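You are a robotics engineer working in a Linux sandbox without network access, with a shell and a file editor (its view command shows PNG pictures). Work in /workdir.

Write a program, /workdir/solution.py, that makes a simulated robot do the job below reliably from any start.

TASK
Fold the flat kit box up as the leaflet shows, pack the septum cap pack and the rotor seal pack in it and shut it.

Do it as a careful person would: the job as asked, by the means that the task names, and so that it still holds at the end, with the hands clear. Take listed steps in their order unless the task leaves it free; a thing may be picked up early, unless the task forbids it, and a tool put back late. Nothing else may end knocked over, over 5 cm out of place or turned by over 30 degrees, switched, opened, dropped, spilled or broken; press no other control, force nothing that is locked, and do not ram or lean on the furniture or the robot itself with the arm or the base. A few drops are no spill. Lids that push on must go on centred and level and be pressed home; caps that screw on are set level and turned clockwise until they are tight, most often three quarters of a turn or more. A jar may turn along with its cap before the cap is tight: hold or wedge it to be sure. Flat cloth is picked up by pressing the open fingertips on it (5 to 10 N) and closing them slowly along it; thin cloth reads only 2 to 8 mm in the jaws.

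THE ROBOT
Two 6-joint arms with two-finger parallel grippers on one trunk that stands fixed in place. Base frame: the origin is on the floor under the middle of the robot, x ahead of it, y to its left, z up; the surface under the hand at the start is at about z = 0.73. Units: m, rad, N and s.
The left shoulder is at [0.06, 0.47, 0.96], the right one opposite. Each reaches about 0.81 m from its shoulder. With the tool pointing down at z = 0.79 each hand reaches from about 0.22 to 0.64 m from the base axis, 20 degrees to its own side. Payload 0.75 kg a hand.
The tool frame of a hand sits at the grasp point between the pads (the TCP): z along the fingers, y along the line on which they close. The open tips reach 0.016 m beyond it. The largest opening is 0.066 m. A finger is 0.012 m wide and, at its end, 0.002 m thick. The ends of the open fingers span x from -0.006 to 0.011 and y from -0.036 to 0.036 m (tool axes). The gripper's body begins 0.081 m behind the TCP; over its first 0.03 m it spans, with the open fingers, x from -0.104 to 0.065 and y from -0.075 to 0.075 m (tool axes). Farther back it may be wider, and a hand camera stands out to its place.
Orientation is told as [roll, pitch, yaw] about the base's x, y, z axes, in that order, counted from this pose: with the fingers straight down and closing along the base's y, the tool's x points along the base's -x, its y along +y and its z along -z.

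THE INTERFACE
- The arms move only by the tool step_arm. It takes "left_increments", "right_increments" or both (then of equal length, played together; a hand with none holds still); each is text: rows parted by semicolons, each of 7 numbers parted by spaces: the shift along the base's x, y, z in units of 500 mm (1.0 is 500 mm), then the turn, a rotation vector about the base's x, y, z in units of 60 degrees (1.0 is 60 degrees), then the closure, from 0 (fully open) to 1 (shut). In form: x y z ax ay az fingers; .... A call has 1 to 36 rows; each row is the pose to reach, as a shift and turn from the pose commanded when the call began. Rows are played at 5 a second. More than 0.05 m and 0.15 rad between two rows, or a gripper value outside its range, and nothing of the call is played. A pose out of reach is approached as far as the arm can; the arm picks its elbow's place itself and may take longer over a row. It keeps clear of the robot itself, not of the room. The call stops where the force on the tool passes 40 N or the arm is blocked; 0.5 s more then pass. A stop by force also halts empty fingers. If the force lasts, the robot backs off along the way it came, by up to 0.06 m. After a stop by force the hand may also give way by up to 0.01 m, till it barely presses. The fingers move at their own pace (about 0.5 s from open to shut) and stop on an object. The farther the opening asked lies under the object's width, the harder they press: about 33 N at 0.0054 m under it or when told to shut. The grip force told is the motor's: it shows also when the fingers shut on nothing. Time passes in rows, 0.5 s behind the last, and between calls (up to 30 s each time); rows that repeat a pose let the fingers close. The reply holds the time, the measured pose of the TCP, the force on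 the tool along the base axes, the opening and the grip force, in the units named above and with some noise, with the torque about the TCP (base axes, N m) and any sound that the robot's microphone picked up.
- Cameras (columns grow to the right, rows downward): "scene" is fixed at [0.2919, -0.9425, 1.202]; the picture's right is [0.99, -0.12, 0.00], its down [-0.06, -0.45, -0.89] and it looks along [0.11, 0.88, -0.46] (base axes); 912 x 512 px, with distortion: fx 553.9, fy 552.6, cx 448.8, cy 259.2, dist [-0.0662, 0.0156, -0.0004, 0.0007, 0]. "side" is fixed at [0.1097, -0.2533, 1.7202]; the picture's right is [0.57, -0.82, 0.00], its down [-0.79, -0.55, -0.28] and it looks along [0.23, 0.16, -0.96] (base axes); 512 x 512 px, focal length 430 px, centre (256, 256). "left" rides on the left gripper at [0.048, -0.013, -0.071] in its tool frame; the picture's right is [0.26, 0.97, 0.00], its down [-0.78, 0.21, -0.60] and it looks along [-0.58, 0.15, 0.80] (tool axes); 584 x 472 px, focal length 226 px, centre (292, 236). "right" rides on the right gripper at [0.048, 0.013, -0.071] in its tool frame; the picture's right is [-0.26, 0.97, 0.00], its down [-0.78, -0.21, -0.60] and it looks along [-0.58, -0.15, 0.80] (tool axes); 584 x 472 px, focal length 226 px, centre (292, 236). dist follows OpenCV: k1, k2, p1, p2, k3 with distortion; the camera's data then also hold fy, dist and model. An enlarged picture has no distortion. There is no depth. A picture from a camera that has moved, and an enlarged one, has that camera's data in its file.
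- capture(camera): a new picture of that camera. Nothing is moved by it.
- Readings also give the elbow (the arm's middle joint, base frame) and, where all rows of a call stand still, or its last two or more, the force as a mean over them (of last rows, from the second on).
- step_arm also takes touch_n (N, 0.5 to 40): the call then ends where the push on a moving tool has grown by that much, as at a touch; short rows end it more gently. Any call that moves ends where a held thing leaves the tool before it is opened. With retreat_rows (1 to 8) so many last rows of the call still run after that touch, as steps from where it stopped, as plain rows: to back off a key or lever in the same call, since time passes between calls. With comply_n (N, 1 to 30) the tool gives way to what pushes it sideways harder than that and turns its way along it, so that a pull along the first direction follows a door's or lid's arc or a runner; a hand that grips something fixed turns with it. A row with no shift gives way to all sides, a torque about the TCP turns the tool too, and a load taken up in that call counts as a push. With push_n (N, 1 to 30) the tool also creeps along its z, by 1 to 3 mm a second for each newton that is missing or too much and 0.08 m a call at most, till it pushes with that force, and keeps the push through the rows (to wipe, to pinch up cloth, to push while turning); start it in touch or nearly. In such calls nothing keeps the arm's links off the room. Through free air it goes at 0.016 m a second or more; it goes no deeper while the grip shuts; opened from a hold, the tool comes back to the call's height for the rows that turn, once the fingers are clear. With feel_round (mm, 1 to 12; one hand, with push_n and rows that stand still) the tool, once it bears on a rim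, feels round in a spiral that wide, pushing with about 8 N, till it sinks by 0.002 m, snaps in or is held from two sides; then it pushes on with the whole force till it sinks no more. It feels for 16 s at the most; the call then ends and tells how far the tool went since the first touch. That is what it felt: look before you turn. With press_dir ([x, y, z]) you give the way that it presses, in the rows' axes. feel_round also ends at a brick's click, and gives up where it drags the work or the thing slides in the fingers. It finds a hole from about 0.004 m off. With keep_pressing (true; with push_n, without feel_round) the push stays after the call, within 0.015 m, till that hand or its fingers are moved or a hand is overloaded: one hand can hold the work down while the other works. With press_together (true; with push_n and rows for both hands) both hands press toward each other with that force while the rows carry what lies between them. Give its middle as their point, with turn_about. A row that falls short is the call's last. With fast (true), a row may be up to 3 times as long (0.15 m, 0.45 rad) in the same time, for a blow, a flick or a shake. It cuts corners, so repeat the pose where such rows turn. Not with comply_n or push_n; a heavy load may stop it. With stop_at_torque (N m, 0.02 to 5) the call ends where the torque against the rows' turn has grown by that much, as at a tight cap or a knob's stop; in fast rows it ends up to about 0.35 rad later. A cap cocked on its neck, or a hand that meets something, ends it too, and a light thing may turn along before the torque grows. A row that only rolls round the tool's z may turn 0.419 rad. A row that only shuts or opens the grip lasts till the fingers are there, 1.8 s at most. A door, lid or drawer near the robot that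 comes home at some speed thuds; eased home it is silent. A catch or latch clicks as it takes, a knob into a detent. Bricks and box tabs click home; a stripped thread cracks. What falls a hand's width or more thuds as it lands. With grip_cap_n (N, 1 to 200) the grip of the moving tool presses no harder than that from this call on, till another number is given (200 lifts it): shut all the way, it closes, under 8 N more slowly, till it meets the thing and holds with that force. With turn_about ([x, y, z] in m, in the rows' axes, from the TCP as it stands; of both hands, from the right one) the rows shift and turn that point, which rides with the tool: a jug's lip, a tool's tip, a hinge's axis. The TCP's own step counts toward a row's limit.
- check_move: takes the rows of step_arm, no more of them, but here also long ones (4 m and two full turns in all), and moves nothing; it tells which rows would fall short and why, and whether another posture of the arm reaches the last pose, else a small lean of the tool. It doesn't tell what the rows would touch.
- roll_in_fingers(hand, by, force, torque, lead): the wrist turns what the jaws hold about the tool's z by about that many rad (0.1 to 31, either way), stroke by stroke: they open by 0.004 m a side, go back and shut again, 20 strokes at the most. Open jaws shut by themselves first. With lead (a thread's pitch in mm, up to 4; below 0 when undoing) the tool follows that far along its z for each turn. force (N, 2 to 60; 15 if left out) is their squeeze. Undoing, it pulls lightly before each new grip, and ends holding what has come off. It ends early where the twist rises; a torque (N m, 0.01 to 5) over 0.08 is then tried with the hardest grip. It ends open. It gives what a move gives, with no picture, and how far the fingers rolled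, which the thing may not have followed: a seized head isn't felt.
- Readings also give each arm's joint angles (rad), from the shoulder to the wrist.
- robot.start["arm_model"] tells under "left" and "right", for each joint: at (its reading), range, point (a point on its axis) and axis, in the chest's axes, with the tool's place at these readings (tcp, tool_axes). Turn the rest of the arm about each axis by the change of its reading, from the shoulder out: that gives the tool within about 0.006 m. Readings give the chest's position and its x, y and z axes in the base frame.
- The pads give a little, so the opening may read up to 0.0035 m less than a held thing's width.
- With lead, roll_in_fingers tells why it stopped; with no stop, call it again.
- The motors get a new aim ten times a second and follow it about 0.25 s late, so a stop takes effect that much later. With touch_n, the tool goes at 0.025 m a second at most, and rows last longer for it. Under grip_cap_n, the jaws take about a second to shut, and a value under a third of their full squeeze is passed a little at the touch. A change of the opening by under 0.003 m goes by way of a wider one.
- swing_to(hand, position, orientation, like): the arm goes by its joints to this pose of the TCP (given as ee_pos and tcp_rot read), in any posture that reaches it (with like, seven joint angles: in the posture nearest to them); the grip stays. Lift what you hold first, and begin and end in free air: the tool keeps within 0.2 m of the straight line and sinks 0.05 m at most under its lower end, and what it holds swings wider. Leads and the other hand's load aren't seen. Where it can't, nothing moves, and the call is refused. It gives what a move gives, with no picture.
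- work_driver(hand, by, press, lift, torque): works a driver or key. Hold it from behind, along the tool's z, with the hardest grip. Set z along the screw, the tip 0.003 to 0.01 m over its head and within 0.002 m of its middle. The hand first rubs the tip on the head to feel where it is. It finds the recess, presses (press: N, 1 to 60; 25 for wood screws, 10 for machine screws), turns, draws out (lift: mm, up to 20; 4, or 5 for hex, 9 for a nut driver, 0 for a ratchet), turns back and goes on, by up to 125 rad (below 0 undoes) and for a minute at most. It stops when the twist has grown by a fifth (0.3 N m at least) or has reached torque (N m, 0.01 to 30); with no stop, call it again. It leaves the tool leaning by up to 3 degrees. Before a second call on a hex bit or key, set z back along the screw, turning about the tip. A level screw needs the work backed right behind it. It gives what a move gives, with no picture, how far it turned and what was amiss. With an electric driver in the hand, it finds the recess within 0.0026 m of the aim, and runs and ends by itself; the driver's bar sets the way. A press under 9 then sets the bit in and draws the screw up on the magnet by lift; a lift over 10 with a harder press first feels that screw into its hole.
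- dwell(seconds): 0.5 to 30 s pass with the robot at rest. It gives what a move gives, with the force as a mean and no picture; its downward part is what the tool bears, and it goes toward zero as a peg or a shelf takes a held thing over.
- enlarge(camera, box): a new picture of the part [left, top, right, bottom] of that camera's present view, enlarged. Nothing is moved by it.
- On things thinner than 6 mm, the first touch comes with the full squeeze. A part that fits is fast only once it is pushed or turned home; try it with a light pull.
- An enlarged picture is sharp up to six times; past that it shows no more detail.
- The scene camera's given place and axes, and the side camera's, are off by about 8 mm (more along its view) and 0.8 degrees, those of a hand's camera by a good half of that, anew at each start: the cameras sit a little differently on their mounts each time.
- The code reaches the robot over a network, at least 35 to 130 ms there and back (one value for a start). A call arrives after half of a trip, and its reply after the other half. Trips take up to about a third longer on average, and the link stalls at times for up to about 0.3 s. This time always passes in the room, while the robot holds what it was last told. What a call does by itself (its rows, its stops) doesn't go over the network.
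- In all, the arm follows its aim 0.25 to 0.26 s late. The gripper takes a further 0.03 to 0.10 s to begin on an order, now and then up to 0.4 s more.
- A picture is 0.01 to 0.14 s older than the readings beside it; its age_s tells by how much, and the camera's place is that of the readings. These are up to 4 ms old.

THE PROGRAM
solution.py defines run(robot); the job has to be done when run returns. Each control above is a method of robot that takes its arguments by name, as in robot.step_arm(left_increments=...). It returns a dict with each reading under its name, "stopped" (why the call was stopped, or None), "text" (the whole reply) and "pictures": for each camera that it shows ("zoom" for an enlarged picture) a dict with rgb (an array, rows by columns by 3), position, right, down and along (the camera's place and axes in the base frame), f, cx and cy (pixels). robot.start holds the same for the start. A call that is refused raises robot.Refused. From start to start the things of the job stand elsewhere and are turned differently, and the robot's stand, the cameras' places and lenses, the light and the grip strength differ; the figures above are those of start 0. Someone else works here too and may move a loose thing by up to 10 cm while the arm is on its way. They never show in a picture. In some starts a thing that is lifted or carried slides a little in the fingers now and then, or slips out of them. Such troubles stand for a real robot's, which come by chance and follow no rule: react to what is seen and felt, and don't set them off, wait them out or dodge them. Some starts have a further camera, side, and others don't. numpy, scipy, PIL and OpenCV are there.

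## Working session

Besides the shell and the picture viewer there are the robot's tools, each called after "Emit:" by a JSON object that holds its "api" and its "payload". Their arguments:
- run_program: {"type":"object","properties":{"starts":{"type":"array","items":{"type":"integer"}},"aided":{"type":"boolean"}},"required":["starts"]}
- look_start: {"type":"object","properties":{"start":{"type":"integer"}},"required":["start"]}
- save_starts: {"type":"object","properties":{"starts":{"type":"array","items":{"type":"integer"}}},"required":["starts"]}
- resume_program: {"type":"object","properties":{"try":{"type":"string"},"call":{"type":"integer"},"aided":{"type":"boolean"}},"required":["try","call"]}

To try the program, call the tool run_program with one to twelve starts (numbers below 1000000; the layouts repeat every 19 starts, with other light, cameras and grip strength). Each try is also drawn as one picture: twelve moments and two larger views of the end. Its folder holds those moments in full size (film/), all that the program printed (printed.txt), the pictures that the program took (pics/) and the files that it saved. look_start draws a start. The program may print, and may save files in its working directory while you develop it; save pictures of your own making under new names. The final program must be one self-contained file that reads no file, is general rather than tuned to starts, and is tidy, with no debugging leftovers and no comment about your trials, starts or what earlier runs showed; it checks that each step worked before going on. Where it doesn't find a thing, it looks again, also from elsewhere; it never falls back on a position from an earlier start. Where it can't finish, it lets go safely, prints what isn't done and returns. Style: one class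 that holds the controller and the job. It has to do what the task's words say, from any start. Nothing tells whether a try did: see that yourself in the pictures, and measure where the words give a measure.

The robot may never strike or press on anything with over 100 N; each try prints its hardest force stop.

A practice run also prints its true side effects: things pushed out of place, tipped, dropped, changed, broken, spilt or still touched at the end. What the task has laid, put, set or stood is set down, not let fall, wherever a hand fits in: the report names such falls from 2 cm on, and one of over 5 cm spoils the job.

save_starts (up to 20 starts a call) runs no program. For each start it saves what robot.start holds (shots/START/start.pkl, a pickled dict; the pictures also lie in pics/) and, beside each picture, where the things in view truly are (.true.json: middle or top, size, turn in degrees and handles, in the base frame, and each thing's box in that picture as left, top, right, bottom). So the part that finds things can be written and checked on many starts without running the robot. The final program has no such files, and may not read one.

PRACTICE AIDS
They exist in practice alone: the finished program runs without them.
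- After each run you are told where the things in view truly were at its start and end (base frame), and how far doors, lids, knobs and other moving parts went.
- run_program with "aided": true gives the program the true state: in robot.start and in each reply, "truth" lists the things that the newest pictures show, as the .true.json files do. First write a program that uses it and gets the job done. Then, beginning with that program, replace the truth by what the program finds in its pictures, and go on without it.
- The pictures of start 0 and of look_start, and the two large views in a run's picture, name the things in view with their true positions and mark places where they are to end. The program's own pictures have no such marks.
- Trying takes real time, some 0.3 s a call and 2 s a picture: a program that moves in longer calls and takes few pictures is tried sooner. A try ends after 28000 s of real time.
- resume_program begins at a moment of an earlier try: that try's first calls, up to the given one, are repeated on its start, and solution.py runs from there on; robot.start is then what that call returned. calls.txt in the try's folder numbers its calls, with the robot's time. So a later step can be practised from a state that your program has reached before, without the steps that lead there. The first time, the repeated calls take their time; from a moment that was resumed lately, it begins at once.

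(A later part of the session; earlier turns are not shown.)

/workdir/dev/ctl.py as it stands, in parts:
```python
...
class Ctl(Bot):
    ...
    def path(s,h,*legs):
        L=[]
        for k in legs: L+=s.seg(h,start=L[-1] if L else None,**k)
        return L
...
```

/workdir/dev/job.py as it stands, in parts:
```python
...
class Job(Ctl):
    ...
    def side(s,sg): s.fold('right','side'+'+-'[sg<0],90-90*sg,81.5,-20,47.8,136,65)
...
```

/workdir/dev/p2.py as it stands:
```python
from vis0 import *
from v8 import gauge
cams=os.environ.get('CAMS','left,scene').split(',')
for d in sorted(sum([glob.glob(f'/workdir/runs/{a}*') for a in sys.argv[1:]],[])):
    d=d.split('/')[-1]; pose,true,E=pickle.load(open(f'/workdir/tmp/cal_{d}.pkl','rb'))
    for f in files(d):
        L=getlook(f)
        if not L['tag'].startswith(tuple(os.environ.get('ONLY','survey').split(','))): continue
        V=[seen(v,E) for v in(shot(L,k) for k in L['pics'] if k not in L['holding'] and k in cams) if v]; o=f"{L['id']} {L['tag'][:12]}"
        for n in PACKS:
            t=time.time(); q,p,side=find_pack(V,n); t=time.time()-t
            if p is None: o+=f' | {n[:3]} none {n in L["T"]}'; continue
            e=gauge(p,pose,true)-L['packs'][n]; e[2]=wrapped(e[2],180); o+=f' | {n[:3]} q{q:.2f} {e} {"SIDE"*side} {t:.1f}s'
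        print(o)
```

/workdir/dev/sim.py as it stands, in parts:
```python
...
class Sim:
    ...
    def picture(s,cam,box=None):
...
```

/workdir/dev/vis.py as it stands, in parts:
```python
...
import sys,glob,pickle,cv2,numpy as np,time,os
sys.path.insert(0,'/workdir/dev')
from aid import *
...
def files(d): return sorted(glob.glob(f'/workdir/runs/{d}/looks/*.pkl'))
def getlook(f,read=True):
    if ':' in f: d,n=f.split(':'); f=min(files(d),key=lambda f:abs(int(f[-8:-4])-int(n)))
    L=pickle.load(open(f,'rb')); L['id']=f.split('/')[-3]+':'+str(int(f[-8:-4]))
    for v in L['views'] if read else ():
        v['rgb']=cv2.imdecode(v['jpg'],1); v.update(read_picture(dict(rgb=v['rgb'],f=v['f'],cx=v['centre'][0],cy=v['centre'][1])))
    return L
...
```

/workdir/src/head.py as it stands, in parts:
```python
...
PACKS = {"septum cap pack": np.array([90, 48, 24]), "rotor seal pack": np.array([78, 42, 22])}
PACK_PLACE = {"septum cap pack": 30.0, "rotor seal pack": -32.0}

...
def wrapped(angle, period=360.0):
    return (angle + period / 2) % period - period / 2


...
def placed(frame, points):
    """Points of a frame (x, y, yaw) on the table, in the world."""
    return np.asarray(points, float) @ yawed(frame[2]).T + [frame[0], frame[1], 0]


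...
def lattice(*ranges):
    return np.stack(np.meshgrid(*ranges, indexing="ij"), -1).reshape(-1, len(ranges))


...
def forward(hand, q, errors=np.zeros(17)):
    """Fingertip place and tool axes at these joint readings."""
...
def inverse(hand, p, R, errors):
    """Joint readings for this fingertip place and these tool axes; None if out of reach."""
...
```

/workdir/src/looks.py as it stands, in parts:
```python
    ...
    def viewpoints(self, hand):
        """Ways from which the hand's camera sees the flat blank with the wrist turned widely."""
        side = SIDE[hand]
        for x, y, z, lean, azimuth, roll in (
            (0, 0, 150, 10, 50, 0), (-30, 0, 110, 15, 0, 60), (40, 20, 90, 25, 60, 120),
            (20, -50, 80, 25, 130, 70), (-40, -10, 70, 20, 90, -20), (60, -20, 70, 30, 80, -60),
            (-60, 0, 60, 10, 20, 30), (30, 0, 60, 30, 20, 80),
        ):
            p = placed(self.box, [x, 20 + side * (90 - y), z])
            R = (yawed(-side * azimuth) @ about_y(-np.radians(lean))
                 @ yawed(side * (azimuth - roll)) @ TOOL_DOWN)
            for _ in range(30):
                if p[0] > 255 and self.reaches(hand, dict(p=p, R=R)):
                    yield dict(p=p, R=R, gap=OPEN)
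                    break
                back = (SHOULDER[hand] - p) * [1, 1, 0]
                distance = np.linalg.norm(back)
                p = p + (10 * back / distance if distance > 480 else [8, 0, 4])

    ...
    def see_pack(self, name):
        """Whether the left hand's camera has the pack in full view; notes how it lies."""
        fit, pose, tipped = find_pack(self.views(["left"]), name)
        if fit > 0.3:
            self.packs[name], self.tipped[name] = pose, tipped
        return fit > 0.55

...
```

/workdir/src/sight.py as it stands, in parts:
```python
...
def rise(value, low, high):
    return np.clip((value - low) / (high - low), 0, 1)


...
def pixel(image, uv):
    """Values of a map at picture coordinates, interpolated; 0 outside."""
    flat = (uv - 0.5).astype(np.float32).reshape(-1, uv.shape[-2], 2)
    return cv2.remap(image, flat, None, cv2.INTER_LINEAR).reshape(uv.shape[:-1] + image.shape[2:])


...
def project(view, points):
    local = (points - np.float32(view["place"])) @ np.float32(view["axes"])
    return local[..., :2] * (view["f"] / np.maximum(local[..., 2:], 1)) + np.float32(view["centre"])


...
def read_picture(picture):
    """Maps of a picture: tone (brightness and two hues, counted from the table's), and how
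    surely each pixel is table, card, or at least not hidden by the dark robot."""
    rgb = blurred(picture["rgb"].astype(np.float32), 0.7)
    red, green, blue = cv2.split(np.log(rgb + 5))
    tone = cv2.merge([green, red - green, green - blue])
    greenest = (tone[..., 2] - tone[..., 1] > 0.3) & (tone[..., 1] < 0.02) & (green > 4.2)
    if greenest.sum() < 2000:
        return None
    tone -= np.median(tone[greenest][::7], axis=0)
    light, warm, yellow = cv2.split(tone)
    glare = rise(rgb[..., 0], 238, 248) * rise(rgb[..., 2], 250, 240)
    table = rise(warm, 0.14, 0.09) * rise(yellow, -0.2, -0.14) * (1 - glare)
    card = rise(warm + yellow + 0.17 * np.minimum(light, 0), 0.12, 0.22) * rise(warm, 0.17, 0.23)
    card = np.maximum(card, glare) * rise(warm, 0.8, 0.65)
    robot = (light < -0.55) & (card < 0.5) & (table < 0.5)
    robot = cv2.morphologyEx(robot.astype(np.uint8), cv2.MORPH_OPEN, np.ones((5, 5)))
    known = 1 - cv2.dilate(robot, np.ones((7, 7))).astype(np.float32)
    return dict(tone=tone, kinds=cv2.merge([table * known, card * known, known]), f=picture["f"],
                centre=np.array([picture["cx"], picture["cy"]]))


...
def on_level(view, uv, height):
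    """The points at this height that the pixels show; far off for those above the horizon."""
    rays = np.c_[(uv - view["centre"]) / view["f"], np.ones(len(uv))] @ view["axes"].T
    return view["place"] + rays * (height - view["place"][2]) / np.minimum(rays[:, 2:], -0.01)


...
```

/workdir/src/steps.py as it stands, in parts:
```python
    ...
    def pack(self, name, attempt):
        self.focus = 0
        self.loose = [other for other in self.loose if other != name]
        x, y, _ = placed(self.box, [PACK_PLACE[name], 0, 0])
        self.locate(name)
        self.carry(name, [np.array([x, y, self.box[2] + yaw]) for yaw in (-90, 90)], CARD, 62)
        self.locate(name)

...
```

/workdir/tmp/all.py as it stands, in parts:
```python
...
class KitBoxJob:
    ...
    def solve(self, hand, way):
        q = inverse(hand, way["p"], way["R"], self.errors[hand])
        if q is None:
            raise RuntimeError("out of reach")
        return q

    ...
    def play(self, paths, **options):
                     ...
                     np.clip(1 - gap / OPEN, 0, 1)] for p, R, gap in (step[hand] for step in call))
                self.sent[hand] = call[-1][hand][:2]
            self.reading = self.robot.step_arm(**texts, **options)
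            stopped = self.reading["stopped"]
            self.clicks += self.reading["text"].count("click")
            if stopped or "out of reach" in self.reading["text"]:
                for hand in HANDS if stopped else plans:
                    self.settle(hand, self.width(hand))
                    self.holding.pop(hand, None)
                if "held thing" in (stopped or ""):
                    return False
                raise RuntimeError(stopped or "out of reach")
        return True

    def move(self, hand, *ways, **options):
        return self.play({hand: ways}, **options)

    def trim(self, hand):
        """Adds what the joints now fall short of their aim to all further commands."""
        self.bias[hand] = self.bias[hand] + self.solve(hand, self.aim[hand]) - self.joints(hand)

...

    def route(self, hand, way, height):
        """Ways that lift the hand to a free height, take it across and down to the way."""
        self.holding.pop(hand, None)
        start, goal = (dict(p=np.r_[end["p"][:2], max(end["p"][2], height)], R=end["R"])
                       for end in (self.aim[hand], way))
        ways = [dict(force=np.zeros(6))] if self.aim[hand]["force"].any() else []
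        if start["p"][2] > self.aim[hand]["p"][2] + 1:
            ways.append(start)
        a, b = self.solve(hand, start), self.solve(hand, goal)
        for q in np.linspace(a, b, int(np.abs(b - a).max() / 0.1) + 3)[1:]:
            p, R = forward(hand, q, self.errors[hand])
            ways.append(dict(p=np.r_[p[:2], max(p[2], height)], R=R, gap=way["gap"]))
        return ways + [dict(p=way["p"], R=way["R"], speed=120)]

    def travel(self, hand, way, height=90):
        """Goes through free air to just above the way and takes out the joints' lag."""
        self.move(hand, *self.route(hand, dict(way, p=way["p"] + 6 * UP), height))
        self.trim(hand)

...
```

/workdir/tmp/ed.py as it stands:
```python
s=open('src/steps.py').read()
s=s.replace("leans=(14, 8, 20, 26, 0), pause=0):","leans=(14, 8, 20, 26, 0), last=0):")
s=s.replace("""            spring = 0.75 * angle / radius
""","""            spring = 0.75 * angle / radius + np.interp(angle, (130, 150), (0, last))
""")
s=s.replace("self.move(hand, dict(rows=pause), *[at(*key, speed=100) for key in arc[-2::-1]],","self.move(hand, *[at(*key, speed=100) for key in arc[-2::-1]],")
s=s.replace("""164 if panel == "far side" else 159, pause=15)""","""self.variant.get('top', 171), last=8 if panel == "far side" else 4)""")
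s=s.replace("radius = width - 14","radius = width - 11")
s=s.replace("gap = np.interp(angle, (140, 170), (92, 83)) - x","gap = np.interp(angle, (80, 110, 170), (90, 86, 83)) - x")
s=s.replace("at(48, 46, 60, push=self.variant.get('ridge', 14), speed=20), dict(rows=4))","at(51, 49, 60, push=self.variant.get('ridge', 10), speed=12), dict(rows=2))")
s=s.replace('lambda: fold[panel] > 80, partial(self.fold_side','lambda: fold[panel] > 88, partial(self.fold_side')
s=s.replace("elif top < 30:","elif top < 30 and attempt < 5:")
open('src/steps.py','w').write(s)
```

View /workdir/tmp/a.png

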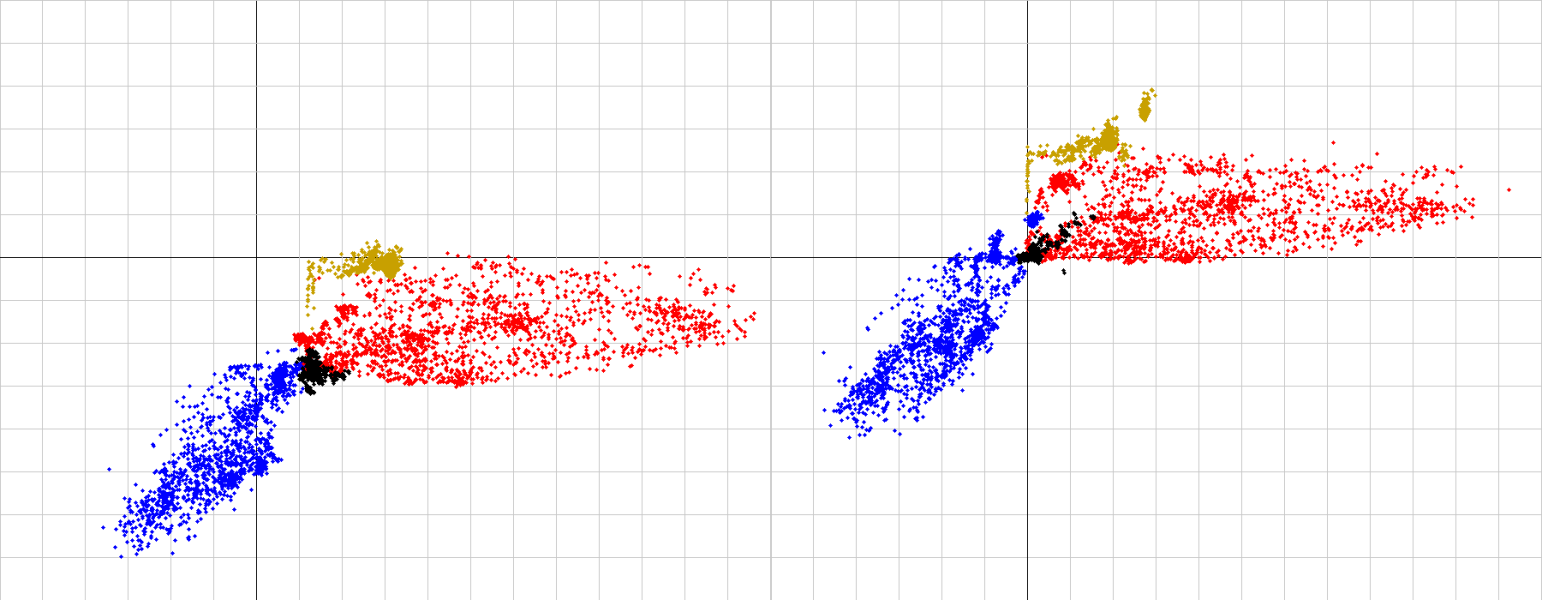

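```bash
cd /workdir && cat > src/packs.py <<'E'


# ---------------------------------------------------------------------- the packs in pictures

def colours(view):
    """For each pack the pixels that have its colour, even if glare has paled it."""
    light, warm, yellow = cv2.split(view["tone"])
    dark = rise(light, -0.2, -0.7)
    blue = (warm < 0.08) & (yellow < -0.24) & (warm + yellow < -0.22 - 0.3 * dark)
    red = (view["tone"] + view["cast"]) @ np.float32([0, 1, -1.1]) > 0.14 + 0.35 * dark
    return {"septum cap pack": blue, "rotor seal pack": red}


def pack_spots(view, name):
    """Places on the table, within the arms' reach, where the view shows a pack's colour."""
    mask = cv2.morphologyEx(np.uint8(view["colours"][name]), cv2.MORPH_OPEN, np.ones((2, 2)))
    mask = cv2.morphologyEx(mask, cv2.MORPH_CLOSE, np.ones((9, 9)))
    _, _, stats, middles = cv2.connectedComponentsWithStats(mask)
    spots = on_level(view, middles[1:], 14)
    sizes = stats[1:, cv2.CC_STAT_AREA] * np.sum((spots - view["place"]) ** 2, 1) / view["f"] ** 2
    return list(spots[(sizes > 250) & (np.abs(spots[:, :2] - [470, 80]) < [300, 400]).all(1), :2])


def close_up(view, name, spot):
    """A small view straight at the spot, with a map of how far each pixel speaks for the pack."""
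    table, card, known = cv2.split(view["kinds"])
    own, anyone = view["colours"][name], np.logical_or(*view["colours"].values())
    gain = np.where(anyone, 2.0 * own - 1, 0.8 * known - 1.8 * table - 1.1 * card)
    ahead = np.r_[spot, 12] - view["place"]
    distance = np.linalg.norm(ahead)
    right = np.cross(view["axes"][:, 1], ahead)
    axes = np.column_stack([right, np.cross(ahead, right), ahead])
    close = dict(view, f=0.7 * distance, centre=(80, 80), axes=axes / np.linalg.norm(axes, axis=0))
    rays = np.c_[lattice(*[np.arange(-79.5, 80)] * 2)[:, ::-1], np.full(160 ** 2, close["f"])]
    uv = project(view, view["place"] + rays @ close["axes"].T)
    return dict(close, gain=pixel(np.float32(gain), uv.reshape(160, 160, 2)))


def fit_pack(closes, spot, sizes):
    """The pose (x, y, yaw) near the spot at which a block of these sizes best covers the pack in
    the close-ups; the sum of what speaks for it; and how clearly the best of them shows it."""
    def outline(close, pose, margin=0):
        corners = placed(pose, BLOCK * (sizes + margin))
        points = np.int32(16 * np.clip(project(close, corners) - 0.5, -999, 999))
        mask = np.zeros(close["gain"].shape, np.uint8)
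        return cv2.fillConvexPoly(mask, cv2.convexHull(points), 1, shift=4).view(bool)

    def rate(pose):
        return sum(close["gain"][outline(close, pose)].sum() for close in closes)

    def clearness(close):
        inside, around = outline(close, pose), outline(close, pose, 20) & ~outline(close, pose, 6)
        return (close["gain"][inside].sum() / (inside.sum() + 1)
                - np.maximum(close["gain"][around], 0).sum() / (around.sum() + 1))

    pose = max(lattice(*[range(-24, 25, 12)] * 2, range(-90, 90, 18)) + [*spot, 0], key=rate)
    for step in (8, 6, 4, 3, 2, 1.5, 1, 0.7):
        pose = max(pose + lattice(*[(0, -step, step)] * 3) * [1, 1, 1.3], key=rate)
    return pose, rate(pose), max(map(clearness, closes))


def find_pack(views, name, expected=None):
    """How clearly the views show a pack, its pose, and whether it lies on its side."""
    views = [dict(view, colours=colours(view)) for view in views]
    spots = [spot for view in views for spot in pack_spots(view, name)]
    best, tried = (0, None, False), []
    for spot in spots + ([] if expected is None or not views else [expected[:2]]):
        if all(np.linalg.norm(spot - other) > 30 for other in tried):
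            tried.append(spot)
            closes = [close_up(view, name, spot) for view in views]
            flat, tipped = (fit_pack(closes, spot, PACKS[name][[0, *order]])
                            for order in ((1, 2), (2, 1)))
            on_side = tipped[1] > 1.04 * flat[1] and tipped[2] > max(flat[2], 0.7)
            pose, _, clearness = tipped if on_side else flat
            if clearness > best[0]:
                best = clearness, pose, on_side
    return best
E
python - <<'E'
def edit(p,*pairs):
    s=open(p).read()
    for a,b in zip(pairs[::2],pairs[1::2]):
        assert s.count(a)==1,a
        s=s.replace(a,b)
    open(p,'w').write(s)
import inspect
open('/workdir/dev/ed.py','w').write('''def edit(p,*pairs):
    p=p if '/' in p else f'/workdir/src/{p}.py'; s=open(p).read()
    for a,b in zip(pairs[::2],pairs[1::2]):
        if isinstance(a,tuple):
            assert s.count(a[0])==1,a
            i=s.index(a[0]); j=s.index(a[1],i+1) if a[1] else len(s); s=s[:i]+b+s[j:]
        else:
            assert s.count(a)==1,(s.count(a),a)
            s=s.replace(a,b)
    open(p,'w').write(s)
''')
import sys; sys.path.insert(0,'/workdir/dev')
from ed import edit
edit('sight','''    tone -= np.median(tone[greenest][::7], axis=0)
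''','''    cast = np.median(tone[greenest][::7], axis=0)
    tone -= cast
''','''    return dict(tone=tone, kinds=cv2.merge([table * known, card * known, known]), f=picture["f"],
                centre=np.array([picture["cx"], picture["cy"]]))''','''    return dict(tone=tone, cast=cast, kinds=cv2.merge([table * known, card * known, known]),
                f=picture["f"], centre=np.array([picture["cx"], picture["cy"]]))''')
edit('head','PACK_PLACE = {','BLOCK = np.array(list(product((-0.5, 0.5), (-0.5, 0.5), (0, 1))))\nPACK_PLACE = {')
edit('arms',('''        self.holding.pop(hand, None)
        start, goal''','''    def travel'''),'''        self.holding.pop(hand, None)
        start, goal = (self.lifted(hand, end["p"], end["R"], height) for end in (self.aim[hand], way))
        ways = [dict(force=np.zeros(6))] if self.aim[hand]["force"].any() else []
        if start["p"][2] > self.aim[hand]["p"][2] + 1:
            ways.append(start)
        a, b = self.solve(hand, start), self.solve(hand, goal)
        for q in np.linspace(a, b, int(np.abs(b - a).max() / 0.1) + 3)[1:]:
            ways.append(dict(self.lifted(hand, *forward(hand, q, self.errors[hand]), height),
                             gap=way["gap"]))
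        return ways + [dict(p=way["p"], R=way["R"], speed=120)]

''','''    def route(''','''    def lifted(self, hand, p, R, height):
        """The pose at no less than the height, drawn in as far as the arm needs for that."""
        p = np.r_[p[:2], max(p[2], height)]
        while np.linalg.norm(p - R @ WRIST_TO_TIP - SHOULDER[hand]) > 612 or inverse(
                hand, p, R, self.errors[hand]) is None:
            p = p + 0.01 * (SHOULDER[hand] + R @ WRIST_TO_TIP - p) * [1, 1, 0]
        return dict(p=p, R=R)

    def route(''')
edit('arms','''        while np.linalg.norm(p - R @ WRIST_TO_TIP - SHOULDER[hand]) > 612 or inverse(
                hand, p, R, self.errors[hand]) is None:
            p = p + 0.01 * (SHOULDER[hand] + R @ WRIST_TO_TIP - p) * [1, 1, 0]
''','''        for _ in range(30):
            q = inverse(hand, p, R, self.errors[hand])
            if q is not None and q[2] > LOWEST[2] - 0.05:
                break
            p = p + 0.006 * (SHOULDER[hand] - p) * [1, 1, 0]
''')
edit('looks','''        fit, pose, tipped = find_pack(self.views(["left"]), name)
''','''        fit, pose, tipped = find_pack(self.views(["left"]), name, self.packs[name])
''')
E
cat > dev/p5.py <<'E'
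from vis import *
for d in sorted(glob.glob('/workdir/runs/061_*')):
    d=d.split('/')[-1]; Ls=[getlook(f) for f in files(d)]; packs=Ls[-1]['packs']; print(d)
    for n in PACKS:
        o=n[:3]
        for v in [v for L in Ls[1:4] for v in L['views']]:
            t=time.time(); q,p,side=find_pack([v],n)
            if p is None: o+=' | -'; continue
            e=p-packs[n]; e[2]=wrapped(e[2],180); o+=f" | {v['camera'][0]}{q*100:.0f}"+(f' {e.round()}' if np.abs(e).max()>4 else '')+' SIDE'*int(side)
        print(o,f'{time.time()-t:.2f}')
E
OMP_NUM_THREADS=1 python dev/p5.py;  OMP_NUM_THREADS=1 ONLY=pack,move CAMS=left python dev/p2.py 060
```

```text
061_start39
sep | - | r66 | s64 | l84 | s84 | l80 | l82 | s84 | - | - | s84 | - | l79 | s84 | - | - | s84 | - 0.01
rot | l39 | r57 [2. 4. 0.] | s70 | - | s59 | l54 | - | s60 | l58 | l65 | s59 | l61 | l57 | s64 | l57 | l52 | s54 | l61 0.07
061_start41
sep | - | r56 [ 1.  7. -0.] | s23 [-12.   6.  26.] | l82 | s3 [-13.   6.  22.] | l88 | l79 | s7 [-10.   5.  20.] | - 0.02
rot | l7 | r59 [4. 9. 1.] | s33 | l70 [ 4. -4.  2.] | s25 [ 1.  5. -2.] | l77 | l68 | s27 [ 1.  5. -2.] | l81 0.07
061_start48
sep | - | r76 | s84 | l81 | s86 | l83 | l80 | s86 | - | l76 | s87 | - | l86 | s86 | - | l82 | s86 | - 0.01
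rot | - | r30 | s48 | l58 | s41 [3. 3. 9.] | l52 | l58 | s42 [ 5. -1.  8.] | l72 | l65 | s44 [ 6.  4. 29.] | l71 | l54 | s42 [ 2.  1. 10.] | l72 | l12 [-25.   9.  86.] | s45 [ 4.  6. 28.] | l69 0.08
061_start52
sep | - | r80 [-2.  6. -0.] | s76 | l79 | s75 | l85 | l84 | s76 | - | l2 | s75 | - | l86 | s69 | - | l7 | s73 | - 0.01
rot | l73 | r84 [1. 3. 6.] | s77 [-2. -4.  5.] | l26 [-232.   93.  -65.] | s77 | l62 [ 4. -5.  4.] | l34 [-233.   93.  -65.] | s78 | l72 [ 1. -1.  4.] | l20 [ 3. -2.  5.] | s77 | l82 [-0. -1.  4.] | l65 [2. 1. 5.] | s78 | l70 [0. 0. 5.] | l19 [-7. 22. 90.] | s77 | l71 [ 0. -1.  4.] 0.09
061_start56
sep | - | r63 [-0.  9.  2.] | s79 | l88 | s78 | l87 | l85 | s81 | - | l85 | s77 | - | l53 | s80 | - | l80 | s79 | - 0.01
rot | l54 | r58 [ 3.  8. -1.] | s65 | l29 | s63 | l62 | l25 [ 2. -2. -4.] | s61 | l74 | l35 | s62 [ 0.  1. -4.] | l75 | l64 | s61 | l77 | l13 [ -7. -18. -65.] | s62 | l72 0.08Traceback (most recent call last):
  File "/workdir/dev/p2.py", line 13, in <module>
    e=gauge(p,pose,true)-L['packs'][n]; e[2]=wrapped(e[2],180); o+=f' | {n[:3]} q{q:.2f} {e} {"SIDE"*side} {t:.1f}s'
                                                                                              ~~~~~~^~~~~
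TypeError: can't multiply sequence by non-int of type 'numpy.bool'
```

```bash
cd /workdir && python - <<'E'
import sys; sys.path.insert(0,'/workdir/dev')
from ed import edit
edit('packs','0.8 * known - 1.8 * table - 1.1 * card','0.8 * known - 1.8 * table - 0.7 * card')
edit('looks','return fit > 0.55','return fit > 0.5','if fit > 0.6:','if fit > 0.65:')
E
sed -i 's/"SIDE"\*side/"SIDE"*int(side)/' dev/p2.py; OMP_NUM_THREADS=1 python dev/p5.py | head -3;  OMP_NUM_THREADS=1 ONLY=pack,move CAMS=left python dev/p2.py 060
```

```text
061_start39
sep | - | r67 | s63 | l84 | s83 | l80 | l83 | s83 | - | - | s83 | - | l80 | s84 | - | - | s83 | - 0.01
rot | l41 | r63 [3. 5. 1.] | s73 | - | s63 | l59 | - | s64 | l64 | l70 | s64 | l66 | l65 | s68 | l63 | l61 | s58 | l67 0.07
060_start1:51 move the sep | sep none True | rot q0.41 [ 0.6 -0.1 -0.9]  0.1s
060_start1:61 move the rot | sep none True | rot none True
060_start10:52 move the sep | sep none True | rot none True
060_start14:52 move the sep | sep q0.29 [-2.9  1.6  0.8]  0.1s | rot q0.66 [-1.9  1.1  0.7]  0.1s
060_start14:62 move the rot | sep q0.14 [-19.6  -8.7  70. ]  0.1s | rot none True
060_start14:459 pack the sep | sep q0.51 [  1.5 -11.4   3.2]  0.1s | rot q0.72 [ 1.  -0.8 -0. ]  0.1s
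060_start14:471 pack the rot | sep q0.51 [  2.5 -11.8  -5.3]  0.1s | rot q0.21 [ 29.7 -10.  -68.1]  0.1s
060_start18:49 move the sep | sep none True | rot q0.53 [ 2.5  0.5 -0.1]  0.1s
060_start18:60 move the sep | sep none True | rot q0.50 [1.1 1.6 1.2]  0.1s
060_start18:70 move the rot | sep none True | rot none True
060_start18:481 pack the sep | sep q0.48 [ 3.1 -9.1 -5. ]  0.2s | rot q0.74 [2.6 0.1 2.2]  0.1s
060_start18:493 pack the rot | sep q0.47 [  7.  -12.5 -25.2]  0.1s | rot q0.23 [ 23.8 -11.6 -87.7]  0.1s
060_start3:52 move the sep | sep none True | rot q0.12 [ 0.9  1.3 -0.7]  0.1s
060_start3:462 pack the sep | sep q0.72 [-0.7  1.6  0.4] SIDE 0.1s | rot q0.21 [ -8.6 -15.3  85.3]  0.1s
060_start3:472 pack the sep | sep q0.72 [-0.6  0.2  1.4] SIDE 0.1s | rot q0.32 [ 13.7 -19.9  -5.5]  0.1s
060_start3:482 pack the sep | sep q0.71 [-1.3  1.7 -0.2] SIDE 0.1s | rot q0.29 [  9.8 -19.3  -7.7]  0.1s
060_start3:492 pack the sep | sep q0.72 [-1.5  0.6  1. ] SIDE 0.1s | rot q0.30 [  9.7 -18.2  -6.4]  0.1s
060_start3:502 pack the sep | sep q0.74 [-0.4  0.3  1.2] SIDE 0.1s | rot q0.28 [ 11.  -17.7  -7.7]  0.1s
060_start3:512 pack the sep | sep q0.72 [-0.2  0.9  0.2] SIDE 0.1s | rot q0.33 [  9.2 -16.2  -5.1]  0.1s
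060_start3:522 pack the sep | sep q0.71 [-1.3  1.1  0.2] SIDE 0.1s | rot q0.31 [ 11.  -19.3  -7.5]  0.1s
060_start6:51 move the sep | sep none True | rot none True
060_start6:60 move the rot | sep none True | rot none True
060_start6:75 move the rot | sep none True | rot none True
060_start6:83 move the rot | sep none True | rot none True
060_start6:93 move the rot | sep none True | rot none True
060_start6:496 pack the sep | sep q0.53 [  4.1 -12.   -7.4]  0.1s | rot q0.71 [ 6.  -0.9  0.3]  0.1s
060_start6:506 pack the rot | sep q0.49 [  7.6 -10.6 -41.5]  0.1s | rot q0.45 [  1.  -17.1   2.1]  0.1s
```

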